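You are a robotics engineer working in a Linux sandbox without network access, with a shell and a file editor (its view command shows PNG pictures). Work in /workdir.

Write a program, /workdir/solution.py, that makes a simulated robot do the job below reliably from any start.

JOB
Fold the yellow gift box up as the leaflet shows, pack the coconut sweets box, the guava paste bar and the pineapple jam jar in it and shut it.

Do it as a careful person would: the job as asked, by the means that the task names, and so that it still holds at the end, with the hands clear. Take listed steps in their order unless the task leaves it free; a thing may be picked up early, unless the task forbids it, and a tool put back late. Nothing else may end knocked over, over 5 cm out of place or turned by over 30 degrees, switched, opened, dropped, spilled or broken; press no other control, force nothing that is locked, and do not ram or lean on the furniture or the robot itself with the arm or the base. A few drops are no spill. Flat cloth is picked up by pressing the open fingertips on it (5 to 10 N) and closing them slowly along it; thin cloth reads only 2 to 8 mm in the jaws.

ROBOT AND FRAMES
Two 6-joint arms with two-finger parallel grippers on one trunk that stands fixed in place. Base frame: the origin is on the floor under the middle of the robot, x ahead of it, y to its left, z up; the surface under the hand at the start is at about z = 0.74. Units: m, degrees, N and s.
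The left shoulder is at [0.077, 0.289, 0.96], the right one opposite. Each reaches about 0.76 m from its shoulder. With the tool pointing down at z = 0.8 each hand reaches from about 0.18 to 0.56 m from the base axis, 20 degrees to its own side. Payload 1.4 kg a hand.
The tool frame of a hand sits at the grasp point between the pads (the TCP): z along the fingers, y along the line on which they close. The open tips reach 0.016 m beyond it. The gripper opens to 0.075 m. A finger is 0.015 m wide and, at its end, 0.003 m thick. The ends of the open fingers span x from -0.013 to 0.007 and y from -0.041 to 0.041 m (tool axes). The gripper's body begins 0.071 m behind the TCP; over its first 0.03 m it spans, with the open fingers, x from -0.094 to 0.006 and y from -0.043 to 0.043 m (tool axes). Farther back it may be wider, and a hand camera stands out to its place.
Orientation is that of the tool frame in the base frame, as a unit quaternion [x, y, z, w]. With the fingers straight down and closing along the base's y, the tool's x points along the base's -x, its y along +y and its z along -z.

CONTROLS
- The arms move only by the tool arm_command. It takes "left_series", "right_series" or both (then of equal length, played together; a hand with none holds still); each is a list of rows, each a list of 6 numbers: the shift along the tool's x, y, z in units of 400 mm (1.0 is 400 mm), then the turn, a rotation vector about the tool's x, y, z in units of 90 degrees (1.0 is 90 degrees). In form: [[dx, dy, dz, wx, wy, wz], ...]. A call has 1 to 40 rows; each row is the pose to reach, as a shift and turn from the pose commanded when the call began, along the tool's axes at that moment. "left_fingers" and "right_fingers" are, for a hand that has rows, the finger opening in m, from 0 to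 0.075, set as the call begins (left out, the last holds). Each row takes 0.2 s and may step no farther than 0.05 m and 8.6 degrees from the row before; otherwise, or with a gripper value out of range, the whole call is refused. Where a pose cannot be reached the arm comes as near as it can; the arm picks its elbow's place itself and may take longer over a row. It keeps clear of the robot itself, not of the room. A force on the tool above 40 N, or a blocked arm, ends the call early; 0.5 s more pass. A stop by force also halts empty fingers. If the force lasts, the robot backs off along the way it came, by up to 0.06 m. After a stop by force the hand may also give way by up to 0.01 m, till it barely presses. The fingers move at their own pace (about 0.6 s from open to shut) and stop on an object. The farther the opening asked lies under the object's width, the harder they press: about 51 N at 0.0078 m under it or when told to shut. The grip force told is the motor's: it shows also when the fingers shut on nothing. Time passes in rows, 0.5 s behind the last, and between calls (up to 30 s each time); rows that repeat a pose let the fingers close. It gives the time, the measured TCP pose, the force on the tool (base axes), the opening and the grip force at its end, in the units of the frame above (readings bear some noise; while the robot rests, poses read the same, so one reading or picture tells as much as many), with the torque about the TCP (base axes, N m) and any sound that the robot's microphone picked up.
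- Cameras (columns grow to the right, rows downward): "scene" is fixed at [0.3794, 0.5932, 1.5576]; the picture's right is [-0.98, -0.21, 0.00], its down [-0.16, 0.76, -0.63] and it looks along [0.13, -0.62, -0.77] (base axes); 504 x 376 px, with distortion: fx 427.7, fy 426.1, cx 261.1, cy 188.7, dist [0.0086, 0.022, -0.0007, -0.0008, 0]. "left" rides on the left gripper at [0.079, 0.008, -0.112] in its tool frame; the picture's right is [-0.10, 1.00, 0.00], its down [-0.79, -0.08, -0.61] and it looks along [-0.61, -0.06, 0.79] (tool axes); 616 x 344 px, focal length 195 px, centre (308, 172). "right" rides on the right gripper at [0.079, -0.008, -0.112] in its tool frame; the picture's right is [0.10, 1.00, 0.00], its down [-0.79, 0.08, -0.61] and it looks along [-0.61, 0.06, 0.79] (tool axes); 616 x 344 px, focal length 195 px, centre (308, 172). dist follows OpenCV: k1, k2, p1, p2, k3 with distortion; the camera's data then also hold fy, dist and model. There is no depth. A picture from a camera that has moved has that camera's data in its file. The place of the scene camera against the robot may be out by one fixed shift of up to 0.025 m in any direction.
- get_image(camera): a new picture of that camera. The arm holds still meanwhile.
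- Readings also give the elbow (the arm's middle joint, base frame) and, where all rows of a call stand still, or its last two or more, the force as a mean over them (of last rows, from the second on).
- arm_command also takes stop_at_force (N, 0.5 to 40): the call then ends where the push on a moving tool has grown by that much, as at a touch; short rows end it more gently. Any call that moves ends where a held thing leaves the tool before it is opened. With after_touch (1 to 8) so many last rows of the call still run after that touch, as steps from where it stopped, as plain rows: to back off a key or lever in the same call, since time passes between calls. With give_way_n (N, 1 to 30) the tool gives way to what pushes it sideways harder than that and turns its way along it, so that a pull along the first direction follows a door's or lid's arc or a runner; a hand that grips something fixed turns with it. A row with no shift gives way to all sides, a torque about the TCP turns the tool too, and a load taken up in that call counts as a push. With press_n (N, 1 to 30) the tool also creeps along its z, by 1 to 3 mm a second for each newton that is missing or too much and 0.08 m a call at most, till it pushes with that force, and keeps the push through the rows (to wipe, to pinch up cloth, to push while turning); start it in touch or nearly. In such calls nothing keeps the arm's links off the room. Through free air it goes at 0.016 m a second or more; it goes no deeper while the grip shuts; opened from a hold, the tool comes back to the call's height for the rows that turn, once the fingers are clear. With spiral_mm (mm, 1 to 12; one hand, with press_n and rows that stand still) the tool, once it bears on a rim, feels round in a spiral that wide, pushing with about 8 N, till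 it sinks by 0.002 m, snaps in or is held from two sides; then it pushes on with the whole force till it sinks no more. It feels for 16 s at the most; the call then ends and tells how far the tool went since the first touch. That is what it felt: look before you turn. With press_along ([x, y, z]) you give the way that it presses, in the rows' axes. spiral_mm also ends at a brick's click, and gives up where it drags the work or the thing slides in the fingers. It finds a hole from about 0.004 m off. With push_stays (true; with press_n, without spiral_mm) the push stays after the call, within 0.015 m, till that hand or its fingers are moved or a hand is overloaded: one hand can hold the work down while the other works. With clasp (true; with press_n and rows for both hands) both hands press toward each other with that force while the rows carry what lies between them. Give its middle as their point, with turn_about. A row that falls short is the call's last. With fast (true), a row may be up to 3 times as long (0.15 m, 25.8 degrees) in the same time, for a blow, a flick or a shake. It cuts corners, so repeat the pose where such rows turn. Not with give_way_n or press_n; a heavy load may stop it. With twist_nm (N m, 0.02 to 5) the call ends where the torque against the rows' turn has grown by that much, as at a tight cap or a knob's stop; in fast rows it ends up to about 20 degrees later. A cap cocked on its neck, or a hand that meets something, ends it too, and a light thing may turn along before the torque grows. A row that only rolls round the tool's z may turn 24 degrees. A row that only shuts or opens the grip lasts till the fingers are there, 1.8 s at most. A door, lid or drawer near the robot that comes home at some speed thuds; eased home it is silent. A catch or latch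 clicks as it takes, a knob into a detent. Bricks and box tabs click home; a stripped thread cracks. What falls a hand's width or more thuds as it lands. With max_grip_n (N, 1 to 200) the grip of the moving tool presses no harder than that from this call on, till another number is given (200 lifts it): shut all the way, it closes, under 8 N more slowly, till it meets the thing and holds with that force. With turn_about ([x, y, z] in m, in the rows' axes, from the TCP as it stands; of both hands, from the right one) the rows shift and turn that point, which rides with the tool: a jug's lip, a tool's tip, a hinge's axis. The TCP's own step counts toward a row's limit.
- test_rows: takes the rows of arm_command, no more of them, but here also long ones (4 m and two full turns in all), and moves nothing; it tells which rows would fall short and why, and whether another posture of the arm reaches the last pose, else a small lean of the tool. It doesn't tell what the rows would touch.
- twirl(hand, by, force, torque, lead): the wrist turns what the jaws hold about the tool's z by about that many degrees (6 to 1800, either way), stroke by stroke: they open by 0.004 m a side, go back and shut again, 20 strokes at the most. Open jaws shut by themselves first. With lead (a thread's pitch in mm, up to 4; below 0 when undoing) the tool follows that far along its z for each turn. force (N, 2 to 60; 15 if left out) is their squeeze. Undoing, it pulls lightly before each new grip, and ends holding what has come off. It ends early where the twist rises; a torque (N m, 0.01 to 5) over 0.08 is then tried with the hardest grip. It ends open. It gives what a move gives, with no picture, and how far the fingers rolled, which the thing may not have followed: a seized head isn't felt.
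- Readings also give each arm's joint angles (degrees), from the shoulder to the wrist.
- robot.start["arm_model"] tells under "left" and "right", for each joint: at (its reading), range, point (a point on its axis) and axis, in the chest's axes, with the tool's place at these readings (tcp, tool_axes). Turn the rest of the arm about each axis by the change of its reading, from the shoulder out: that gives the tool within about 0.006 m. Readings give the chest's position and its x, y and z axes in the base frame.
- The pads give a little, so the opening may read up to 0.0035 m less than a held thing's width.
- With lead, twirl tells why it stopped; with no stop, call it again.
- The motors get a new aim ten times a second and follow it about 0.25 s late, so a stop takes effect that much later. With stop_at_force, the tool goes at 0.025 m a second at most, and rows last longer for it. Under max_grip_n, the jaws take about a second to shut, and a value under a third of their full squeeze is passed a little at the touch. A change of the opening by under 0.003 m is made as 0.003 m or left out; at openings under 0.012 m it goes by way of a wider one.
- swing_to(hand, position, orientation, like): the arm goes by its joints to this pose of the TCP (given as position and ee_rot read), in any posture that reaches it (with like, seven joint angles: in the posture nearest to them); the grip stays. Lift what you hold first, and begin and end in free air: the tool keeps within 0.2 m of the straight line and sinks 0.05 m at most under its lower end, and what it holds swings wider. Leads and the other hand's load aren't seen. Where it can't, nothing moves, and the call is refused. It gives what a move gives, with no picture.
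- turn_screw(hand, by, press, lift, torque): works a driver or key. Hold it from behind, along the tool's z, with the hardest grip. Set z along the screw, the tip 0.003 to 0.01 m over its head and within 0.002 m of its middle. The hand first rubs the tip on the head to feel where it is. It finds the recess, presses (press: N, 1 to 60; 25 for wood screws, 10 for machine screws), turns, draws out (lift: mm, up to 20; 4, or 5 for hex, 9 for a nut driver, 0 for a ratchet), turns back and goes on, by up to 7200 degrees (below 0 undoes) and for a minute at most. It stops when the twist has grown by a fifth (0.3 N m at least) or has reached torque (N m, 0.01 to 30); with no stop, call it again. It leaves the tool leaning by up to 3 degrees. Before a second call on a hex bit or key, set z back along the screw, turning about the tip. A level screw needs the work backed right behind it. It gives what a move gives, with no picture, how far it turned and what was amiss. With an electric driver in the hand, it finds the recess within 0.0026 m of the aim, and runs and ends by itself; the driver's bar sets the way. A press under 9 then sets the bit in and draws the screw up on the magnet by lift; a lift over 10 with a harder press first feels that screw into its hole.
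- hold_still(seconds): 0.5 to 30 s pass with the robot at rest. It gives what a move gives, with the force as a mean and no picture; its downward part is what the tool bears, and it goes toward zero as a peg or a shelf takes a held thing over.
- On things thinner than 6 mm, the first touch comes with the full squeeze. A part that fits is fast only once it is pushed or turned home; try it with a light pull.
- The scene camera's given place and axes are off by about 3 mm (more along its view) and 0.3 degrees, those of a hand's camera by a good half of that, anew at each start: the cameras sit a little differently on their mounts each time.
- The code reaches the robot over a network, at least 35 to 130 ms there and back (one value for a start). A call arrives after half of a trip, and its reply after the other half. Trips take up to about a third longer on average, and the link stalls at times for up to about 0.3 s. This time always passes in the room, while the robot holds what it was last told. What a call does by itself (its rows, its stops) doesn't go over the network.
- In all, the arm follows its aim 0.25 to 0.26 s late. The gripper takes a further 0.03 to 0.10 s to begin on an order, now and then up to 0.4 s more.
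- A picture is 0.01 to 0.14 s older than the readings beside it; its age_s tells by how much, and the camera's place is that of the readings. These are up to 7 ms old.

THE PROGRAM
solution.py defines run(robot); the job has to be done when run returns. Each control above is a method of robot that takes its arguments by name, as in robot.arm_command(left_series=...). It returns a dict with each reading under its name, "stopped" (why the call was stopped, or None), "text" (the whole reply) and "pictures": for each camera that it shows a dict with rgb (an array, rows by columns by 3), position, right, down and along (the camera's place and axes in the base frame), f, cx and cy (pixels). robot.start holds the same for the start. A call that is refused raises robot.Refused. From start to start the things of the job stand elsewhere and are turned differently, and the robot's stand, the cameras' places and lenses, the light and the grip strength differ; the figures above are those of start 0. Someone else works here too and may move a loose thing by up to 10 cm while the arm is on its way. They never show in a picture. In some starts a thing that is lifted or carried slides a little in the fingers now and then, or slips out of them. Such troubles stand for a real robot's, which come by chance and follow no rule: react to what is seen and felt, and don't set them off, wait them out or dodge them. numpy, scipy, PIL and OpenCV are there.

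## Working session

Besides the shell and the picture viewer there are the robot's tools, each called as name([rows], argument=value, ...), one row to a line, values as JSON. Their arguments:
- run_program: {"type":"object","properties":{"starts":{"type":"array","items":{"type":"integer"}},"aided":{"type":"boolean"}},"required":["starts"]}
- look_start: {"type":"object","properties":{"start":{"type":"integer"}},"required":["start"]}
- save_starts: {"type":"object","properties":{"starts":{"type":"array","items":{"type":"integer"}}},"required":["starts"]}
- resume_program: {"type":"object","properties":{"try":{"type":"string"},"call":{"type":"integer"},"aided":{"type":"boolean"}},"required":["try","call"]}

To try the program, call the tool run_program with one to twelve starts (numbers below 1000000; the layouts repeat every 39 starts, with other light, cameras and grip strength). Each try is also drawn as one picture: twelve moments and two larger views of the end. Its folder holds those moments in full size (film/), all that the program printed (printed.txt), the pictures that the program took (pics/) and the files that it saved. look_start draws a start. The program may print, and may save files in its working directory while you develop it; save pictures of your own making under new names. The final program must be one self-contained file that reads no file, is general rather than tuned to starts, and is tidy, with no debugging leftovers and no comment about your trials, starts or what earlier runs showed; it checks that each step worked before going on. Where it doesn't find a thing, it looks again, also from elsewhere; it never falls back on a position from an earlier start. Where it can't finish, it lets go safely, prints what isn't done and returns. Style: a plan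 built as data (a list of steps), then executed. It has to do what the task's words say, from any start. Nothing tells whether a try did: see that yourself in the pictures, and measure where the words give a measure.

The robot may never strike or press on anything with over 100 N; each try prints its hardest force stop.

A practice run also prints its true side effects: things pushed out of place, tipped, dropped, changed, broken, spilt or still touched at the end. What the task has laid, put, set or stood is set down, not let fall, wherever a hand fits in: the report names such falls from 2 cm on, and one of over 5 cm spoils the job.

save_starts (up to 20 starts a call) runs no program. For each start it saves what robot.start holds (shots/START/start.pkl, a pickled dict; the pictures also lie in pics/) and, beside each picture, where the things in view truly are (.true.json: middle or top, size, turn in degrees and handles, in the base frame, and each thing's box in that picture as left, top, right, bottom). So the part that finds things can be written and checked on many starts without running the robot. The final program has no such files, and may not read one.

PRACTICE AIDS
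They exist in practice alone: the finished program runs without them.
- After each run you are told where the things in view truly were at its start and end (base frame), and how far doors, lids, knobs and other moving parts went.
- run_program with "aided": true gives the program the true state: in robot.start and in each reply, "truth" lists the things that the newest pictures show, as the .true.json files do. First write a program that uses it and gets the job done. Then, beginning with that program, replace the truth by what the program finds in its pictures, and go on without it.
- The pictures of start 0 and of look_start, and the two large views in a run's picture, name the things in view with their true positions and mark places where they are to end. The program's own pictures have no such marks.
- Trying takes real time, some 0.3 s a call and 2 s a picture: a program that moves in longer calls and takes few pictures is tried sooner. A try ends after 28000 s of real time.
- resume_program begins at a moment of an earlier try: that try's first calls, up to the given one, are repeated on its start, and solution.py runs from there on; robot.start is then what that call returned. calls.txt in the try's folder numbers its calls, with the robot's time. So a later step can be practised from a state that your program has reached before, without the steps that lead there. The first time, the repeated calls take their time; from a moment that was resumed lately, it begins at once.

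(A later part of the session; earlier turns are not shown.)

```bash
cd /workdir && cat src/a_geom.py src/b_model.py src/c_arm.py
```

```text
import cv2
import numpy as np
from numpy.linalg import inv, norm
from scipy.ndimage import map_coordinates
from scipy.optimize import least_squares
from scipy.spatial.transform import Rotation

HANDS = ("left", "right")
TABLE = 0.74


# ---------------------------------------------------------------- geometry

def unit(v):
    v = np.asarray(v, float)
    return v / (norm(v, axis=-1, keepdims=True) + 1e-12)


def pose(p=(0, 0, 0), R=np.eye(3)):
    T = np.eye(4)
    T[:3, :3], T[:3, 3] = R, p
    return T


def spin(w):
    return cv2.Rodrigues(np.array(w, float))[0]


def rot(axis, degrees):
    axis = {"x": (1, 0, 0), "y": (0, 1, 0), "z": (0, 0, 1)}[axis] if isinstance(axis, str) else axis
    return spin(np.radians(degrees) * unit(axis))


def rotvec(R):
    return Rotation.from_matrix(R[:3, :3]).as_rotvec()


def twist(x):
    return pose(x[:3], spin(x[3:6]))


def apply(T, points):
    return np.asarray(points) @ T[:3, :3].T + T[:3, 3]


def between(A, B, s):
    return pose(A[:3, 3] + s * (B[:3, 3] - A[:3, 3]), A[:3, :3] @ spin(s * rotvec(A[:3, :3].T @ B[:3, :3])))


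def gap(A, B):
    return norm(A[:3, 3] - B[:3, 3]), np.degrees(norm(rotvec(A[:3, :3].T @ B[:3, :3])))


def on_table(x, y, yaw):
    return pose((x, y, TABLE), spin((0, 0, yaw)))


def planar(T):
    return np.array([T[0, 3], T[1, 3], np.arctan2(T[1, 0], T[0, 0])])


def cs(degrees):
    return np.cos(np.radians(degrees)), np.sin(np.radians(degrees))


CARD=0.0027
def _mirror(half): return half+[(u,-v) for u,v in half[::-1]]
def _arc(cu,cv,r,a0,a1,n): return [(cu+r*np.cos(a),cv+r*np.sin(a)) for a in np.radians(np.linspace(a0,a1,n))]
_EAR=[(60,95),(104.5,95),(103.5,122),(91,147),(63,147),(60,143.5)]
# name: parent, point on the crease, direction from the crease into the panel, outline (mm)
PANELS={'base':(None,None,None,_mirror([(-56.5,98.2),(56.5,98.2)])),
 'front':('base',(-56.5,0),(-1,0),_mirror([(-56.5,95),(-107,95)]+_arc(-107,0,11,90,15,4))),
 'back':('base',(56.5,0),(1,0),_mirror([(56.5,95),(107.5,95)])),
 'lid':('back',(107.5,0),(1,0),_mirror([(107.5,87.3),(216,87.3)])),
 'tuck':('lid',(216,0),(1,0),_mirror([(216,82.5)]+_arc(238.5,60.5,22,90,0,5)))}
for side,sg in (('L',1),('R',-1)):
    for name,parent,at,pts in (
        ('fear','front',95,[(-u,v) for u,v in _EAR]),('bear','back',95,_EAR),
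        ('outer','base',98.2,[(-57,98.2),(57,98.2),(57,149.3),(-57,149.3)]),
        ('top','outer'+side,149.3,[(-54,149.3),(54,149.3),(54,156.2),(-54,156.2)]),
        ('inner','top'+side,156.2,[(-54,156.2),(54,156.2),(51,206),(39.5,206),(39,209),(20,209),(19.5,206),(-19.5,206),(-20,209),(-39,209),(-39.5,206),(-51,206)]),
        ('wing','lid',87.3,[(109,87.3),(208,87.3),(194.5,129.5),(156,129.5),(135,117),(119,104),(111,94)])):
        PANELS[name+side]=(parent,(0,sg*at),(0,sg),[(u,sg*v) for u,v in pts])
SLOTS=[[(su*17.7,sv*89),(su*41.3,sv*89),(su*41.3,sv*93.6),(su*17.7,sv*93.6)] for su in(1,-1) for sv in(1,-1)]
POLY={n:np.array(p[3])/1000 for n,p in PANELS.items()}
def panel_poses(ang):
    T={'base':np.eye(4)}
    for n,(par,at,out,_) in PANELS.items():
        if par:
            c=np.array([at[0]/1000,at[1]/1000,CARD/2]); R=rot((out[1],-out[0],0),ang.get(n,0.))
            T[n]=T[par]@pose(c-R@c,R)
    return T
def cam_pose(c): return pose(c['position'],Rotation.from_matrix(np.array([c['right'],c['down'],c['along']]).T).as_matrix())
def project(c,P):
    z=np.maximum(P[...,2],1e-3); x=P[...,0]/z; y=P[...,1]/z
    if 'dist' in c:
        k1,k2,p1,p2,k3=c['dist']; r2=x*x+y*y; s=1+k1*r2+k2*r2*r2+k3*r2**3
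        x,y=x*s+2*p1*x*y+p2*(r2+2*x*x), y*s+p1*(r2+2*y*y)+2*p2*x*y
    return np.stack([c['cx']-.5+c['f']*x, c['cy']-.5+c.get('fy',c['f'])*y],-1)
def flat_outline(step=0.004):
    pts=[];nrm=[]
    def inside(p): return any(cv2.pointPolygonTest((P*1000).astype(np.float32),(float(p[0]*1000),float(p[1]*1000)),False)>=0 for P in POLY.values())
    for P,hole in [(P,0) for P in POLY.values()]+[(np.array(S)/1000,1) for S in SLOTS]:
        sg=np.sign(np.sum(P[:,0]*np.roll(P[:,1],-1)-P[:,1]*np.roll(P[:,0],-1)))*(-1 if hole else 1)
        for a,b in zip(P,np.roll(P,-1,0)):
            L=np.linalg.norm(b-a); n=int(L/step+.5)
            if L<0.004: continue
            o=sg*np.array([b[1]-a[1],a[0]-b[0]])/L
            for s in (np.arange(n)+.5)/n:
                p=a+(b-a)*s
                if hole or not (inside(p+o*.001) or inside(p+o*.005)): pts.append([*p,CARD]);nrm.append([*o,0])
    return np.array(pts),np.array(nrm)
FP,FN=flat_outline()
def yellow(rgb):
    f=rgb.astype(np.float32); return (f[...,0]+f[...,1])/2-f[...,2]
def sample(im,px): return map_coordinates(im,[px[...,1],px[...,0]],order=1,mode='nearest')
def fit_flat(c,X,ranges=(30,20,12,6,3,3)):
    "X: box in camera"
    Y=yellow(c['rgb']); V=c['rgb'].max(-1).astype(np.float32); H,W=Y.shape
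    for rng in ranges:
        px=project(c,apply(X,FP)); tn=project(c,apply(X,FP+np.cross([0,0,1],FN)*.001))-px
        n=np.stack([tn[:,1],-tn[:,0]],1); n/=np.linalg.norm(n,axis=1)[:,None]+1e-9
        n*=np.sign(np.sum(n*(project(c,apply(X,FP+FN*.001))-px),1))[:,None]
        s=np.arange(-rng,rng+.1,.25); Q=px[:,None]+s[None,:,None]*n[:,None]
        g=sample(Y,Q-n[:,None]*.8)-sample(Y,Q+n[:,None]*.8)
        g*=(sample(V,Q+n[:,None]*5)>85)
        k=(g*(1-.5*(s/rng)**2)).argmax(1); i=np.arange(len(k))
        ok=(g[i,k]>25)&(px[:,0]>3)&(px[:,0]<W-4)&(px[:,1]>3)&(px[:,1]<H-4)&(apply(X,FP)[:,2]>.03)
        q=Q[i,k][ok]; nn=n[ok]
        f=lambda x: np.sum((project(c,apply(X@twist(x),FP[ok]))-q)*nn,1)
        r=least_squares(f,np.zeros(6),loss='cauchy',f_scale=rng/6,x_scale=[1,1,1,5,5,5],max_nfev=15)
        X=X@twist(r.x)
    return X,(np.abs(r.fun)<1).sum(),ok.sum(),np.median(np.abs(r.fun))
# ---------------------------------------------------------------- arms

JOINTS = [0, 1, 3, 4, 5, 6]
FRICTION = np.radians([0.31, 1.2, 0.85, 0.70, 0.74, 0.68])
STIFFNESS = np.array([80.0, 80.0, 80.0, 11.0, 10.0, 10.0])
PLAY = np.radians([0.18, 0.0, 0.0, 0.0, 0.06, 0.08])
TIP = np.array([0.0, 0.0, 0.016])


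class Trouble(Exception):
    """A step can't be carried out."""


class Arm:
    """Kinematics of one arm, with the joint errors that the cameras have measured."""

    def __init__(self, start, hand):
        model = start["arm_model"][hand]
        chest = pose(start["chest position"], np.array(start["chest axes"]).T)
        self.hand = hand
        self.q0 = np.radians(model["at"])[JOINTS]
        self.limits = np.radians(model["range"])[JOINTS]
        self.points = apply(chest, np.array(model["point"])[JOINTS])
        self.axes = unit(np.array(model["axis"])[JOINTS] @ chest[:3, :3].T)
        self.home = chest @ pose(model["tcp"], Rotation.from_matrix(np.array(model["tool_axes"]).T).as_matrix())
        self.errors = np.zeros(14)
        self.way = np.zeros(6)
        self.push = np.zeros(3)
        self.read(start)
        self.command = self.chain(self.q)[0]
        self.goal = self.pose()

    def chain(self, q):
        R, t = np.eye(3), np.zeros(3)
        points, axes = np.empty((6, 3)), np.empty((6, 3))
        for i in range(6):
            points[i], axes[i] = R @ self.points[i] + t, R @ self.axes[i]
            R = R @ spin(self.axes[i] * (q[i] - self.q0[i]))
            t = points[i] - R @ self.points[i]
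        return pose(t, R) @ self.home, points, axes

    def solve(self, goal, q):
        """Joint angles for a pose, and whether they reach it."""
        q = np.array(q, float)
        for _ in range(40):
            T, points, axes = self.chain(q)
            miss = np.r_[goal[:3, 3] - T[:3, 3], rotvec(goal[:3, :3] @ T[:3, :3].T)]
            if np.abs(miss).max() < 3e-5:
                return q, True
            J = np.vstack([np.cross(axes, T[:3, 3] - points).T, axes.T])
            dq = np.linalg.solve(J.T @ J + 1e-5 * np.eye(6), J.T @ miss)
            q += dq * min(1.0, 0.3 / np.abs(dq).max())
        return q, False

    def read(self, reply):
        T = pose(reply[self.hand + "_position"], Rotation.from_quat(reply[self.hand + "_ee_rot"]).as_matrix())
        self.q = self.solve(T, np.radians(reply[self.hand + "_joint angles"])[JOINTS])[0]
        self.width = reply[self.hand + "_gripper_width"]

    def bias(self, q, way, errors=None):
        """How far the links stand from the motors' readings: offsets, play and the wrist's sag."""
        errors = self.errors if errors is None else errors
        T, points, axes = self.chain(q)
        load = np.sum(np.cross(apply(T, (-0.04, 0, -0.1)) - points[3:5], (0, 0, -9.0)) * axes[3:5], axis=1)
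        return errors[:6] - PLAY * way + np.r_[0, 0, 0, (errors[6:8] + [0.008, 0]) * load, 0]

    def pose(self):
        return self.chain(self.q + self.bias(self.q, self.way))[0]

    def motor_path(self, poses, pushes):
        """Commanded poses that make the tool follow these true poses despite the joints' friction."""
        q, way, commands = self.q.copy(), self.way.copy(), []
        link = q + self.bias(q, way)
        for goal, push in zip(poses, pushes):
            link, reached = self.solve(goal, link)
            want = link - self.bias(link - self.errors[:6], way)
            moving = np.abs(want - q) > np.radians(0.1)
            way = np.where(moving, np.sign(want - q), way)
            q = np.where(moving, want, q)
            _, points, axes = self.chain(q)
            spring = np.sum(np.cross(apply(goal, TIP) - points, push) * axes, axis=1) / STIFFNESS
            aim = q + FRICTION * way + spring
            if not reached or np.any(np.abs(aim - self.limits.mean(1)) > np.diff(self.limits)[:, 0] / 2 - 0.01):
                raise Trouble(f"the {self.hand} arm can't reach {np.round(goal[:3, 3], 3)} {np.degrees(aim).round()}")
            commands.append(self.chain(aim)[0])
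        return commands, way


class Rig:
    """Both arms, their cameras and the link to the robot."""

    def __init__(self, robot):
        self.robot = robot
        self.reply = robot.start
        self.arm = {h: Arm(robot.start, h) for h in HANDS}

    def take(self, reply):
        self.reply = reply
        for arm in self.arm.values():
            arm.read(reply)

    def move(self, left=None, right=None, step=0.025, turn=5.0, hold=0, fingers=None, push=None, **options):
        """Take the hands through true poses, in step with each other."""
        fingers, push = fingers or {}, push or {}
        paths = {h: [p] if isinstance(p, np.ndarray) else list(p)
                 for h, p in zip(HANDS, (left, right)) if p is not None}
        count = max(map(len, paths.values()), default=0)
        paths = {h: [self.arm[h].goal] + p + p[-1:] * (count - len(p)) for h, p in paths.items()}
        poses = {h: [] for h in paths}
        for i in range(count):
            far, round_ = np.max([gap(p[i], p[i + 1]) for p in paths.values()], axis=0)
            n = max(1, int(np.ceil(max(far / step, round_ / turn))))
            for h, p in paths.items():
                poses[h] += [between(p[i], p[i + 1], (k + 1) / n) for k in range(n)]
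        plans = {}
        for h, p in poses.items():
            arm = self.arm[h]
            before, arm.push = arm.push, np.array(push.get(h, arm.push), float)
            plans[h] = arm.motor_path(p, np.linspace(before, arm.push, len(p) + 1)[1:])
        hands = sorted(set(paths) | set(fingers))
        rows = [{h: self.arm[h].command for h in hands}]
        for i in range(max(map(len, poses.values()), default=0)):
            last, new = rows[-1], {h: plans[h][0][i] if h in plans else rows[0][h] for h in hands}
            far, round_ = np.max([gap(last[h], new[h]) for h in hands], axis=0)
            n = max(1, int(np.ceil(max(far / 0.048, round_ / 8.3))))
            rows += [{h: between(last[h], new[h], (k + 1) / n) for h in hands} for k in range(n)]
        rows = rows[1:] + rows[-1:] * (hold if count else max(hold, 1))
        for h in paths:
            self.arm[h].goal, self.arm[h].way = paths[h][-1], plans[h][1]
        while rows:
            n = next((i for i, row in enumerate(rows)
                      if i == 40 or any(gap(self.arm[h].command, row[h])[1] > 160 for h in hands)), len(rows))
            call = {h + "_fingers": float(w) for h, w in fingers.items()}
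            for h in hands:
                steps = [inv(self.arm[h].command) @ row[h] for row in rows[:n]]
                call[h + "_series"] = [np.r_[D[:3, 3] / 0.4, rotvec(D) / (np.pi / 2)].tolist() for D in steps]
                self.arm[h].command = rows[n - 1][h]
            rows = rows[n:]
            self.take(self.robot.arm_command(**call, **options))
            if self.reply["stopped"] or "out of reach" in self.reply["text"]:
                self.resync(*hands)
                return False
        return True

    def resync(self, *hands):
        """Rows count from the commanded pose, which a stop leaves uncertain: set it to where the hand is."""
        for h in hands:
            arm, now = self.arm[h], self.reply
            arm.command, arm.push = arm.chain(arm.q)[0], np.zeros(3)
            try:
                self.take(self.robot.swing_to(hand=h, position=now[h + "_position"], orientation=now[h + "_ee_rot"],
                                              like=now[h + "_joint angles"]))
            except self.robot.Refused as refusal:
                print("refused", refusal)
            arm.goal = arm.pose()

    def settle(self, *hands, within=0.002, tries=2):
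        """Correct what the hands have fallen short of their goals in free air."""
        for _ in range(tries):
            off = {h: self.arm[h].goal for h in hands if gap(self.arm[h].goal, self.arm[h].pose())[0] > within}
            if not off:
                return
            self.move(**off, hold=2)

    def picture(self, camera):
        return self.robot.get_image(camera=camera)["pictures"][camera]
```

```bash
cd /workdir && cat src/d_cal.py src/f_steps.py src/z_dev.py
```

```text
def tool(tip, lean=0., heading=0., roll=0.):
    """Hand pose with its fingertips at tip (mm), leaning toward a heading, and rolled about the fingers."""
    R = rot("z", heading) @ rot("y", -lean) @ np.diag([-1., 1, -1]) @ rot("z", -roll)
    return pose(np.array(tip) / 1000 - R @ TIP, R)

def mount(rig, hand):
    c = rig.robot.start["pictures"][hand] if not hasattr(rig,'mounts') else None
    arm = rig.arm[hand]
    return inv(arm.chain(arm.q0)[0]) @ cam_pose(c)

def calibrate(rig, B):
    M = {h: mount(rig, h) for h in HANDS}
    views = []
    for (u, v, z, lean, heading, roll) in ((20,130,100,10,-20,-40),(-40,110,60,20,-20,40),(90,110,70,15,-30,-50),(-20,120,70,35,-30,0)):
        P = {}
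        for h, s in zip(HANDS, (1, -1)):
            p = apply(B, np.array([u, 0, z]) / 1000) + [0, s * v / 1000, 0]
            P[h] = tool(p * 1000, lean + (s < 0) * 10, heading * s + (s < 0) * 20, roll * s)
        rig.move(**P, hold=2)
        for h in HANDS:
            c = rig.picture(h); arm = rig.arm[h]
            X, n, m, res = fit_flat(c, inv(arm.pose() @ M[h]) @ B)
            if n > 100: views.append((h, arm.q.copy(), arm.way.copy(), X))
    pts = np.array([[-.1, .15, 0], [-.1, -.15, 0], [.2, 0, 0]])
    def f(x):
        E = {"left": x[:14], "right": x[14:28]}; Bx = on_table(*x[28:]); r = []
        for h, q, way, X in views:
            arm = rig.arm[h]; T = arm.chain(q + arm.bias(q, way, E[h]))[0]
            D = inv(T) @ Bx @ inv(X) @ inv(M[h] @ twist(E[h][8:]))
            r.append(np.r_[D[:3, 3] / .001, rotvec(D) / .003])
        sig = np.r_[np.radians([.7, 1, 1, 2, 2, 2, .7, .5]), [.002] * 3, [.003] * 3]
        return np.r_[np.ravel(r), x[:14] / sig, x[14:28] / sig]
    r = least_squares(f, np.r_[np.zeros(28), planar(B)], x_scale=.01)
    print('cal rms', np.sqrt(np.mean(r.fun[:-28] ** 2)), np.degrees(r.x[:8]).round(1), np.degrees(r.x[14:22]).round(1), r.x[8:11], r.x[22:25], diff(on_table(*r.x[28:]), B))
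    rig.mount = {}
    for h, e in zip(HANDS, (r.x[:14], r.x[14:28])):
        rig.arm[h].errors = e; rig.arm[h].goal = rig.arm[h].pose(); rig.mount[h] = M[h] @ twist(e[8:])
    return on_table(*r.x[28:])

def aim(at, z, x, point=(0, 0, 16)):
    """Hand pose with the fingers along z, the camera's side toward x, and a point of the hand (mm) at a place (mm)."""
    z = unit(z); y = unit(np.cross(z, x)); R = np.stack([np.cross(y, z), y, z], 1)
    return pose((np.array(at) - R @ point) / 1000, R)

def hinge(name, angles={}):
    """Frame of a crease in the box: x into the flat panel, y along the crease, z up."""
    parent, at, out, _ = PANELS[name]
    return panel_poses(angles)[parent] @ pose((at[0] / 1000, at[1] / 1000, CARD / 2), rot("z", np.degrees(np.arctan2(out[1], out[0]))))

def jaws(angle, out, along, lean=0., camera=1, up=0., tilt=None, gap=0.):
    """Hand pose in a crease's frame: fingertips at a point of the flap, fingers in the flap's plane toward the crease."""
    point = rot("y", -angle) @ np.array([out, along, up])
    R = rot("y", -(angle if tilt is None else tilt)) @ rot("z", lean)
    return aim(point, R @ (-1, 0, 0), R @ (0, camera, 0), (0, -camera * gap / 2, 16))

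def polar(r, angle, along=0., off=0.):
    """Point (mm) in a crease's frame, on a flap that stands at an angle; off is toward the flap's outer face."""
    return rot("y", -angle) @ np.array([r, along, -off])

def place(x, y, yaw): return on_table(x / 1000, y / 1000, np.radians(yaw))
def lift(mm): return pose((0, 0, mm / 1000))

def insist(rig, hand, tries=1, most=8.):
    """Push harder by what the hand has fallen short under its load."""
    arm = rig.arm[hand]
    for _ in range(tries):
        T = arm.pose(); miss = apply(arm.goal, TIP) - apply(T, TIP)
        if norm(miss) < .002: return
        _, points, axes = arm.chain(arm.q)
        J = np.cross(axes, apply(T, TIP) - points).T
        push = arm.push + np.linalg.solve(J / STIFFNESS @ J.T + 5e-4 * np.eye(3), miss)
        rig.move(**{hand: arm.goal}, push={hand: push * min(1, most / norm(push))}, hold=1)

def poke(at, lean, heading, camera, point=(0, 0, 16)):
    """Hand pose with the fingertips at a place (mm), leaning toward a heading, the camera's side toward another."""
    return aim(at, rot("z", heading) @ rot("y", -lean) @ (0, 0, -1), rot("z", heading) @ rot("y", -lean) @ rot("z", camera - heading) @ (1, 0, 0), point)
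# ---------------------------------------------------------------- steps

SIDES = {"L": 1, "R": -1}
WORKER = {"L": "left", "R": "right"}
OTHER = {"left": "right", "right": "left"}
SIGN = {"left": 1, "right": -1}
NO_PUSH = (0, 0, 0)
PARK = {"left": tool((330, 330, 930), 15, -20), "right": tool((330, -230, 930), 15, 20)}


class Job:
    def __init__(self, robot):
        self.rig = Rig(robot)
        self.box = None
        self.angle = {}
        self.grip = {}

    def move(self, hand, path=None, opening=None, push=None, **options):
        if opening is not None:
            options["fingers"] = {hand: opening / 1000}
        if push is not None:
            options["push"] = {hand: push}
        return self.rig.move(**{hand: path}, **options)

    def crease(self, name):
        return self.box @ hinge(name, self.angle)

    def wait(self, seconds):
        self.rig.take(self.rig.robot.hold_still(seconds=seconds))

    def at_front(self, hand, angle=None, out=22, box=None):
        """Pose of the hand that holds the front wall."""
        angle = self.angle["front"] if angle is None else angle
        return (self.box if box is None else box) @ hinge("front") @ jaws(angle, out, *self.grip[hand])


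def take_front(job, hand, v, lean, camera):
    job.grip[hand] = (-v, lean, camera)
    T = job.at_front(hand)
    job.move(hand, [lift(25) @ T @ pose((0, 0, -.06)), T @ pose((0, 0, -.045))], opening=30, hold=1)
    job.move(hand, T, step=.012, hold=1)
    job.move(hand, opening=0, hold=4, max_grip_n=40)
    job.note("pinch", hand)


def leave_front(job, hand):
    job.move(hand, job.at_front(hand), push=NO_PUSH, hold=1)
    job.move(hand, opening=22, hold=2)
    T = job.at_front(hand)
    job.move(hand, [T @ pose((0, 0, -.045)), lift(25) @ T @ pose((0, 0, -.06))], step=.015)
    del job.grip[hand]


def carry(job, hand, goal):
    job.move(hand, [job.at_front(hand, box=between(job.box, goal, s)) for s in (.25, .5, .75, 1)], push=NO_PUSH, hold=1)
    job.box = goal


def park(job, hand):
    job.move(hand, PARK[hand], push=NO_PUSH, step=.04, turn=8)


def overbend_front(job):
    job.move("left", [job.at_front("left", a, 24) for a in (70, 90, 110, 130, 148)], push=(0, 0, -2), hold=1)
    job.note("bent", "left")
    job.wait(20)
    job.move("left", [job.at_front("left", a, 24) for a in (130, 110, 90)])
    job.angle["front"] = 85


def fold_back(job):
    carry(job, "left", place(388, 255, -90))
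    a = job.angle["front"]
    W = lambda p, lean=55: job.crease("back") @ poke(p, lean, 180, -90)
    job.rig.move(left=lift(32) @ job.at_front("left", a - 19), right=W((230, 0, 70)), fingers={"right": 0})
    job.move("right", W((218, 0, 14)), hold=1)
    job.move("right", W((190, 0, 6)), step=.012, hold=1)
    job.move("left", job.at_front("left", a - 6), step=.01)
    leave_front(job, "left")
    D = lambda z, lean=33: job.box @ poke((-8, 0, z), lean, 0, -90)
    job.move("left", D(85), opening=0)
    job.move("left", D(25), hold=1)
    job.move("left", D(3), step=.008)
    job.move("left", [D(3)] * 2, push=(0, 0, -12))
    job.look("right")
    edge = [polar(200, t) + (-16, 0, -19) for t in (15, 30)]
    job.move("right", [W(p) for p in edge + [polar(175, 45), polar(173, 60)]] + [W(polar(171, t), 65) for t in (75, 90, 100)], step=.02, hold=2)
    job.move("right", [W(polar(173, t), 65) for t in (85, 70, 55)] + [W(polar(190, 40), 65), W(polar(170, 22), 72), W(polar(68, 38, 0, 10), 70)], step=.02)
    def bend(t, force):
        job.move("right", W(polar(68, t, 0, 3), min(70, 190 - t)), push=job.crease("back")[:3, :3] @ polar(0, t, 0, -force), step=.008)
    for t in (60, 80, 100, 120, 140):
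        bend(t, min(2.3, t / 45))
    job.wait(20)
    job.note("bent", "left", "right")
    for t, force in ((120, 2), (100, 1), (70, 0)):
        bend(t, force)
    job.angle["back"] = 77
    job.move("right", [W((70, 0, 70), 60), W((130, 0, 130), 45)])
    job.move("left", D(3), push=NO_PUSH)
    job.move("left", lift(25) @ D(3) @ pose((0, 0, -.08)))
    job.look("left")


def hold_for(job, hand, goal):
    """Take the front wall near its end on the hand's own side, and bring the box to a place."""
    s = SIGN[hand]
    take_front(job, hand, s * 55, s * -25, -s)
    carry(job, hand, goal)


def turn_back(job):
    take_front(job, "left", 0, 0, 1)
    park(job, "right")
    carry(job, "left", place(410, 200, -10))
    leave_front(job, "left")
    job.move("left", job.box @ tool((-56, 0, 110)))
    job.look("scene")


def fold_ear(job, name):
    side, back = name[-1], name[0] == "b"
    hand, s = WORKER[side], SIDES[side]
    H = job.crease(name)
    up = np.sign(H[2, 1])
    def at(t, off=3., r=35):
        along = up * 26 + (H[:3, :3].T @ (job.box @ hinge(PANELS[name][0]))[:3, 3])[1] - (H[:3, :3].T @ H[:3, 3])[1] * 1
        return apply(inv(job.box) @ H, polar(r, t, 0, off) / 1000) * 1000
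# ---- development aids
import pickle, time
np.set_printoptions(precision=4, suppress=True, linewidth=200)
DOWN = np.diag([-1., 1, -1])
def diff(A,B): return np.round(np.r_[(A[:3,3]-B[:3,3])*1000, np.degrees(rotvec(A[:3,:3]@B[:3,:3].T))],1)
class Spy:
    def __init__(s,robot): s.robot=robot; s.start=robot.start; s.Refused=robot.Refused; s.log=[]; s.n=0; s.last=robot.start; s.rig=None; s.marks={}
    def __getattr__(s,name):
        def call(**kw):
            r=getattr(s.robot,name)(**kw); s.n+=1
            if r.get('truth') is not None: s.last=r
            e=dict(n=s.n,name=name,r={k:v for k,v in r.items() if k!='text'},kw={k:v for k,v in kw.items() if not k.endswith('series')})
            if s.rig: e['arm']={h:dict(command=a.command,goal=a.goal,errors=a.errors.copy(),way=a.way,q=a.q) for h,a in s.rig.arm.items()}
            s.log.append(e)
            extra=[l for l in r['text'].split('\n') if not l.startswith(('t:','left_','right_','chest','left joints','right joints','taken','stops so far','hardest press','stopped in'))]
            if extra or r['stopped']: print('  !',s.n,(r['stopped'] or '')[:90],[e[-110:] for e in extra])
            if 'out of reach' in r['text'] and name!='test_rows': raise RuntimeError('reach')
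            return r
        return call
    def things(s): return {t['name'].replace('yellow gift box ','').replace('yellow gift box','box'):t for t in s.last.get('truth') or []}
    def angles(s,tag=''):
        T=s.things(); b=T.get('box',{})
        print(s.n,tag,b.get('centre'),b.get('yaw'),b.get('tilt'),' '.join(''.join(w[0] for w in k.split())+'=%.0f'%t['now'] for k,t in sorted(T.items()) if abs(t.get('now',0))>1.5))
    def mark(s,name,state):
        s.marks[name]=(s.n,pickle.dumps(state)); print('MARK',name,s.n)
    def save(s): pickle.dump(s.log,open('log.pkl','wb')); pickle.dump(s.marks,open('marks.pkl','wb'))
def true_box(things):
    T={t['name']:t for t in things}; b=T['yellow gift box']
    known={'front wall':(-56.5,0),'back wall':(56.5,0),'left outer wall':(0,98.2),'right outer wall':(0,-98.2)}
    flat={'left inner wall':(0,156.2),'right inner wall':(0,-156.2),'left wall top':(0,149.3),'right wall top':(0,-149.3),'left front ear':(-82.7,95),'right front ear':(-82.7,-95),'left back ear':(82.7,95),'right back ear':(82.7,-95)}
    P=[(0,0)];Q=[b['centre'][:2]]
    for n,p in {**known,**flat}.items():
        t=T.get('yellow gift box '+n)
        if t and t['pivot'][2]<0.743 and (n in known or abs(t['now'])<1): P.append(p);Q.append(t['pivot'][:2])
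    P=np.array(P)@[1,1j]/1000;Q=np.array(Q)@[1,1j]
    a=np.angle(np.sum((Q-Q.mean())*np.conj(P-P.mean()))) if len(P)>6 else np.radians(b['yaw']+90); t=Q.mean()-P.mean()*np.exp(1j*a)
    return on_table(t.real,t.imag,a)
def freeze(rig,**kw):
    return dict(arm={h:dict(a.__dict__) for h,a in rig.arm.items()},rig={k:v for k,v in rig.__dict__.items() if k not in('robot','reply','arm')},**kw)
def thaw(spy,run,name):
    n,blob=pickle.load(open(f'/workdir/runs/{run}/marks.pkl','rb'))[name]; S=pickle.loads(blob)
    rig=Rig.__new__(Rig); rig.robot=spy; rig.reply=spy.start; rig.__dict__.update(S['rig']); rig.arm={}
    for h,d in S['arm'].items(): rig.arm[h]=Arm.__new__(Arm); rig.arm[h].push=np.zeros(3); rig.arm[h].__dict__.update(d)
    if 'left_position' in spy.start: rig.take(spy.start)
    spy.n=n; spy.rig=rig
    return rig,S
class Lab:
    def __init__(s,robot,run,name):
        s.spy=Spy(robot); s.rig,s.S=thaw(s.spy,run,name); s.B=s.S['B']
    def see(s,tag='',cam='scene',expect=None):
        if type(s.spy.robot).__name__=='Mock':
            if expect is not None: s.B=expect
            return s.B
        s.rig.picture(cam); s.spy.angles(tag)
        try: s.B=true_box(s.spy.last['truth'])
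        except KeyError: print('no box')
        return s.B
    def tip(s,h,B=None): return (apply(inv(s.B if B is None else B)@s.rig.arm[h].pose(),TIP)*1000).round().astype(int).tolist()
    def err(s,h): a=s.rig.arm[h]; return (inv(s.B)[:3,:3]@(apply(a.pose(),TIP)-apply(a.goal,TIP))*1000).round().astype(int).tolist()
    def rep(s,tag='',*hands): s.spy.angles(str(tag)+''.join(' %s%s e%s w%.0f'%(h[0],s.tip(h),s.err(h),s.rig.arm[h].width*1000) for h in hands).replace(', ',','))
    def now(s,name,default=0): return default if type(s.spy.robot).__name__=='Mock' else s.spy.things().get(name,{}).get('now',default)
    def mark(s,name,**kw): s.spy.mark(name,freeze(s.rig,B=s.B,**kw))
    def wait(s,t): s.rig.take(s.spy.hold_still(seconds=t))
Z0=(0,0,0)
```

```bash
cd /workdir && cat lib.py geo.py chk.py dry.py b8.py pics.py
```

```text
import glob,sys,os,json
exec(''.join(open(f).read() for f in sorted(glob.glob('/workdir/src/*.py'))))
def start(s): return pickle.load(open(f'/workdir/shots/{s}/start.pkl','rb'))
def log(run): return pickle.load(open(glob.glob(f'/workdir/runs/{run}*/log.pkl')[0],'rb'))
"""offline collision model and viewer"""
from lib import *
from scipy.spatial import ConvexHull, cKDTree
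S7=start(7); ARM={h:Arm(S7,h) for h in HANDS}
def boxpts(x,y,z): return np.array([(a,b,c) for a in x for b in y for c in z],float)
def cyl(a,b,r,n=12,r2=None):
    a,b=np.array(a,float),np.array(b,float); z=unit(b-a); x=unit(np.cross(z,[.3,.5,.81])); y=np.cross(z,x)
    t=np.linspace(0,2*np.pi,n,endpoint=False)[:,None]; ring=np.cos(t)*x+np.sin(t)*y
    return np.r_[a+ring*r,b+ring*(r2 or r)]
class Part:
    def __init__(s,name,V,gap_=.004):
        s.name=name; s.V=V; H=ConvexHull(V); s.eq=H.equations; s.tri=H.simplices; P=[V[H.vertices]]
        for t in s.tri:
            a,b,c=V[t]; n=int(max(norm(b-a),norm(c-a),norm(c-b))/gap_)+1
            i,j=np.meshgrid(np.arange(n+1),np.arange(n+1)); m=i+j<=n
            P.append(a+np.outer(i[m]/n,b-a)+np.outer(j[m]/n,c-a))
        P=np.concatenate(P); _,k=np.unique(np.round(P/(gap_*.8)).astype(int),axis=0,return_index=True); s.P=np.r_[V[H.vertices],P[k]]
        s.eq=np.unique(np.round(s.eq,6),axis=0); s.c=V.mean(0); s.r=norm(V-s.c,axis=1).max()
    def sd(s,P): return (P@s.eq[:,:3].T+s.eq[:,3]).max(1)
SEC=[(15.5,-5,2),(0,-20,5),(-21,-42,11),(-35,-60,17),(-52,-96,24)]
def finger(sg): return [Part('finger',np.array([(x,sg*y,z) for z,x0,t in SEC[i:j] for x in (x0,6) for y in (0,t)])/1000,.002 if i==0 else .004) for i,j in ((0,3),(2,4),(3,5))]
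FING={1:finger(1),-1:finger(-1)}
def hand_parts(h):
    s=1 if h=='left' else -1
    return [Part('body',boxpts((-98,6),(-43,43),(-55,-85))/1000),Part('motor',cyl((-44,0,-85),(-44,0,-135),30)/1000,.006),
      Part('stick',cyl((-20,0,-120),(85,8*s,-122),6,6)/1000),Part('camera',(boxpts((-13,13),(-13,13),(-13,13))@rot('y',-38).T+(86,8*s,-121))/1000)]
HAND={h:hand_parts(h) for h in HANDS}
def link_parts(h):
    a=ARM[h]; p=a.points; ax=a.axes; up=unit(p[5]-a.home[:3,3]+a.home[:3,0]*.044)
    p5=p[5]+ax[5]*((p[4]-p[5])@ax[5])
    L={}
    L[5]=[Part('j6',cyl(p[5]-ax[5]*.004,p5+ax[5]*.031,.031),.007)]
    d=unit(p[4]-p5)
    L[4]=[Part('j5',cyl(p5+d*.033,p5+d*.097,.031),.007),Part('j45',np.r_[cyl(p[3]-ax[3]*.034,p[3]+ax[3]*.034,.031),cyl(p5+d*.04,p5+d*.06,.031)],.007)]
    L[3]=[Part('fore',cyl(p[3],p[2]+unit(np.cross(ax[2],p[3]-p[2]))*-.055*np.sign(np.cross(ax[2],p[3]-p[2])[2])*-1,.030),.01)]
    L[2]=[Part('upper',cyl(p[1],p[2],.032),.012)]
    return L
LINK={h:link_parts(h) for h in HANDS}
def frames(a,q):
    R,t=np.eye(3),np.zeros(3); F=[np.eye(4)]
    for i in range(6):
        pt=R@a.points[i]+t; R=R@spin(a.axes[i]*(q[i]-a.q0[i])); t=pt-R@a.points[i]; F.append(pose(t,R))
    return F
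def arm_parts(h,q,w=.075,T=None):
    a=ARM[h]; out=[]
    if q is not None:
        F=frames(a,q); T=F[6]@a.home
        out+=[(p,F[k]) for k,ps in LINK[h].items() for p in ps]
    out+=[(p,T) for p in HAND[h]]+[(p,T@pose((0,sg*w/2,0))) for sg in (1,-1) for p in FING[sg]]
    return out
def dist(A,Bp,far=.06,exact=False):
    best=(far,'','')
    for p,T in A:
        c=apply(T,p.c)
        for o,U in Bp:
            if norm(c-apply(U,o.c))-p.r-o.r>best[0]: continue
            X=inv(U)@T; P=apply(X,p.P); d=max(o.sd(P).min(),-1); 
            if d>best[0]: continue
            d2=p.sd(apply(inv(X),o.P)).min(); 
            d=max(d,d2) if min(d,d2)>0 else min(d,d2)
            if exact and 0<d<best[0]: d=cKDTree(o.P).query(P)[0].min()
            if d<best[0]: best=(d,p.name,o.name)
    return best
PANEL={n:Part(n,np.array([(*p,z) for p in P for z in (0,CARD)]),.003) for n,P in POLY.items()}
def box_parts(B,ang): return [(PANEL[n],B@T) for n,T in panel_poses(ang).items()]
def render(items,eye,at,f=900,size=(640,480),up=(0,0,1)):
    z=unit(np.array(at)-eye); x=unit(np.cross(z,up)); y=np.cross(z,x); C=inv(pose(eye,np.stack([x,y,z],1)))
    W,H=size; im=np.full((H,W,3),225,np.uint8); zb=np.zeros((H,W))
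    for parts,col in items:
        for p,T in parts:
            V=apply(C@T,p.V); px=V[:,:2]/V[:,2:]*f+[W/2,H/2]; tint=.85+.3*(sum(map(ord,p.name))*7%11)/11
            for t in p.tri:
                a=px[t]; x0,y0=np.maximum(np.floor(a.min(0)),0).astype(int); x1,y1=np.minimum(np.ceil(a.max(0))+1,(W,H)).astype(int)
                if x1<=x0 or y1<=y0 or V[t,2].min()<.02: continue
                M=np.c_[a,np.ones(3)]
                if abs(np.linalg.det(M))<1e-3: continue
                gx,gy=np.meshgrid(np.arange(x0,x1),np.arange(y0,y1)); b=np.stack([gx,gy,np.ones_like(gx)],-1)@inv(M)
                iz=b@(1/V[t,2]); m=(b.min(-1)>=-1e-6)&(iz>zb[y0:y1,x0:x1])
                n=unit(np.cross(V[t[1]]-V[t[0]],V[t[2]]-V[t[0]])); sh=.45+.55*abs(n@unit([.3,.6,.74]))
                zb[y0:y1,x0:x1][m]=iz[m]; im[y0:y1,x0:x1][m]=np.clip(np.array(col)*sh*tint,0,255)
    e=np.abs(cv2.Laplacian(zb,-1))>.004; im[e]=im[e]//2
    return im
TAB=[(Part('table',boxpts((.305,.8),(-.4,.5),(.72,.74)),.2),np.eye(4))]
def q_of(r,h): return ARM[h].solve(pose(r[h+'_position'],Rotation.from_quat(r[h+'_ee_rot']).as_matrix()),np.radians(r[h+'_joint angles'])[JOINTS])[0]
def overlay(c,Tc,parts,k=2.5):
    im=cv2.resize(c['rgb'],None,fx=k,fy=k,interpolation=cv2.INTER_CUBIC); im=(255*(im/255.)**.6).astype(np.uint8)
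    for p,T in parts:
        px=(project(c,apply(inv(Tc)@T,p.V))+.5)*k-.5
        cv2.polylines(im,[cv2.convexHull(px.astype(np.float32)).round().astype(np.int32)],True,(0,255,255),1)
    return im
def ik(h,T,margin=4.):
    a=ARM[h]; best=None
    for q0 in (a.q0,np.radians([30 if h=='left' else -30,50,60,40,90,0])):
        q,ok=a.solve(T,q0)
        q=(q-a.limits.mean(1)+np.pi)%(2*np.pi)-np.pi+a.limits.mean(1)
        if ok:
            m=np.degrees(np.diff(a.limits)[:,0]/2-np.abs(q-a.limits.mean(1))); m[2]=min(m[2],np.degrees(q[2])-15)
            if best is None or m.min()>best[1]: best=(q,m.min(),int(m.argmin())+1)
            if best[1]>0: break
    return best or (None,-99,0)
from geo import *
BODY=[(Part('trunk',boxpts((-.1,.160),(-.42,.42),(.3,.87)),.3),np.eye(4))]
BOARD=[(Part('goods',boxpts((.36,.65),(-.33,-.10),(.74,.79)),.05),np.eye(4))]
def BP(x,y,yaw): return on_table(x/1000,y/1000,np.radians(yaw))
def margin(h,Ts):
    r=[ik(h,T) for T in Ts]; k=int(np.argmin([x[1] for x in r])); return round(r[k][1]),'J%d@%d'%(r[k][2],k)
def lowest(parts): return min(apply(U,p.V)[:,2].min() if p.name!='finger' else 9 for p,U in parts)
def bodyx(parts):
    V=np.concatenate([apply(U,p.P) for p,U in parts]); return V[V[:,2]<.88,0].min(initial=1)
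def rate(L=None,R=None,wl=0.,wr=0.,B=None,ang=None,show=None,eye=None):
    P={};s=''
    for h,T,w in (('left',L,wl),('right',R,wr)):
        if T is None: continue
        q,m,j=ik(h,T); P[h]=arm_parts(h,q,w,T); s+='%s m%d J%d low%d bx%d '%(h[0],m,j,(lowest(P[h])-.74)*1000,bodyx(P[h])*1000)
        if ang is not None:
            d=dist([p for p in P[h] if p[0].name!='finger'],box_parts(B,ang),far=.03); s+=('[%d %s-%s] '%(d[0]*1000,d[1],d[2]) if d[1] else '')
    if len(P)==2:
        d=dist(P['left'],P['right'],far=.04); s+=('ARMS %d %s-%s'%(d[0]*1000,d[1],d[2]) if d[1] else '')
    if show is not None:
        at=B[:3,3]+[0,0,.08]
        show.append(render([(TAB,(200,200,200)),(box_parts(B,ang or {}),(40,190,240))]+[(P[h],(150,110,110) if h=='left' else (110,150,110)) for h in P],at+np.array(eye or (.7,.3,.5)),at,f=620,size=(420,330)))
    return s
def sheet(ims,name='v/a.png',n=3):
    ims=ims+[ims[0]*0]*(-len(ims)%n); cv2.imwrite(name,np.vstack([np.hstack(ims[i:i+n]) for i in range(0,len(ims),n)]))
_G=pickle.load(open('/workdir/goods.pkl','rb'))
GOODS=[(Part(n,np.concatenate([v for k,v in _G if (k=='sweets board')==(n=='board')]),.02),np.eye(4)) for n in ('board','goods')]
def free(h,Ts,w=0):
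    m=[];bx=[];g=[];lo=[]
    for T in Ts:
        q,mm,j=ik(h,T); m.append((round(mm),j))
        if q is None: return (-99,0),0,0,0
        P=arm_parts(h,q,w,T); bx.append(bodyx(P)); g.append(dist(P,GOODS,far=.04)[0]); lo.append(lowest(P)-.74)
    return min(m),round(min(bx)*1000),round(min(g)*1000),round(min(lo)*1000)
"""dry run of solution.py against a kinematic mock: python3 dry.py RUN CALL | START"""
import sys,runpy,copy
from chk import *
class Mock:
    class Refused(Exception): pass
    def __init__(s,st):
        s.start=st; s.base=start(7) if 'arm_model' not in st else st; s.arm={h:Arm(s.base,h) for h in HANDS}; s.r=dict(st); s.r.setdefault('text','')
        for a in s.arm.values(): a.read(st)
        s.cmd={h:a.chain(a.q)[0] for h,a in s.arm.items()}
    def arm_command(s,**kw):
        for h,a in s.arm.items():
            if h+'_series' in kw:
                for row in kw[h+'_series']:
                    T=s.cmd[h]@pose(np.array(row[:3])*.4,spin(np.array(row[3:])*np.pi/2)); q,ok=a.solve(T,a.q)
                    if ok: a.q=q
                s.cmd[h]=T; T=a.chain(a.q)[0]
                s.r[h+'_position']=T[:3,3].tolist(); s.r[h+'_ee_rot']=Rotation.from_matrix(T[:3,:3]).as_quat().tolist(); s.r[h+'_joint angles']=np.degrees(np.insert(a.q,2,0)).tolist()
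            if h+'_fingers' in kw: s.r[h+'_gripper_width']=kw[h+'_fingers']
        s.n=getattr(s,'n',0)+1; P={h:arm_parts(h,a.q,s.r[h+'_gripper_width']) for h,a in s.arm.items()}
        d=dist(P['left'],P['right'],far=.012)
        if d[1]: print('call',s.n,'arms',round(d[0]*1000),d[1:],file=sys.stderr)
        for h in HANDS:
            V=np.concatenate([apply(U,p.V) for p,U in P[h]]); x=V[V[:,2]<.88,0].min(initial=1)
            if V[:,1].min()<-.47: print('call',s.n,h,'wall',round(V[:,1].min(),3),file=sys.stderr)
            d=dist(P[h],GOODS,far=.005)
            if d[1] and 'G' in sys.argv: print('call',s.n,h,'goods',round(d[0]*1000),d[1:],file=sys.stderr)
            if x<.175: print('call',s.n,h,'body',round(x,3),file=sys.stderr)
        s.r['stopped']=None; s.r['text']=''; return dict(s.r)
    def swing_to(s,**k): return dict(s.r,stopped=None,text='')
    def hold_still(s,seconds): return dict(s.r)
    def get_image(s,camera): return dict(s.r,pictures={camera:s.base['pictures'][camera]},text='',stopped=None)
if __name__=='__main__':
    st=[e for e in log(sys.argv[1]) if e['n']<=int(sys.argv[2]) and 'left_position' in e['r']][-1]['r']
    os.makedirs('/tmp/dry',exist_ok=True); os.chdir('/tmp/dry')
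    import io,contextlib
    try:
        with contextlib.redirect_stdout(io.StringIO()): runpy.run_path('/workdir/solution.py')['run'](Mock(st))
        print('dry ok')
    except Exception as e:
        import traceback; tb=traceback.extract_tb(e.__traceback__)
        print('FAIL',repr(e)[:200]); [print('   ',f.lineno,f.name,f.line[:150]) for f in tb if f.filename.endswith('solution.py') and f.name not in('move','motor_path')]
from chk import *
def state(run,n):
    Lg=log(run); e=[e for e in Lg if e['n']<=n and 'left_position' in e['r']][-1]; r=e['r']; P={}
    for h in HANDS:
        a=ARM[h]; a.errors=e['arm'][h]['errors']; a.read(r); P[h]=arm_parts(h,a.q+a.bias(a.q,e['arm'][h]['way']),r[h+'_gripper_width'])
    T={t['name'].replace('yellow gift box ',''):t for t in r['truth']}
    N={'front':'front wall','back':'back wall','lid':'lid','tuck':'tuck flap'}
    for s,w in (('L','left'),('R','right')): N.update({'fear'+s:w+' front ear','bear'+s:w+' back ear','outer'+s:w+' outer wall','top'+s:w+' wall top','inner'+s:w+' inner wall','wing'+s:w+' lid wing'})
    ang={k:T[v]['now'] for k,v in N.items() if v in T}
    return P,true_box(r['truth']),ang
if __name__=='__main__':
    ims=[]; eye=np.array(eval(sys.argv[3]),float)
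    for n in eval(sys.argv[2]):
        P,B,ang=state(sys.argv[1],n); at=B[:3,3]+[0,0,.06]
        print(n,[(h[0],round(d[0]*1000),d[1:]) for h in HANDS for d in [dist([p for p in P[h] if p[0].name!='finger'],box_parts(B,ang))]])
        ims.append(render([(TAB,(200,200,200)),(box_parts(B,ang),(40,190,240))]+[(P[h],(150,110,110) if h=='left' else (110,150,110)) for h in P],at+apply(B,eye)-B[:3,3],at,f=800,size=(500,380)))
    sheet(ims,n=2)
import sys,glob,cv2,numpy as np
run=glob.glob(f'/workdir/runs/{sys.argv[1]}*')[0]
F=sorted(glob.glob(run+'/pics/*.png'))
if len(sys.argv)>2: F=[f for f in F if any(('/%03d_'%int(k)) in f for k in sys.argv[2].split(','))] if sys.argv[2]!='all' else F
print([f.split('/')[-1] for f in F])
ims=[cv2.imread(f) for f in F]; ims=[cv2.resize((255*(i/255.)**.75).astype(np.uint8),(int(i.shape[1]*344/i.shape[0]),344)) for i in ims]
ims=[np.pad(i,((0,0),(0,616-i.shape[1]),(0,0))) for i in ims]; ims+=[ims[0]*0]*(len(ims)%2)
cv2.imwrite('/workdir/v/a.png',np.vstack([np.hstack(ims[i:i+2]) for i in range(0,len(ims),2)]))
```

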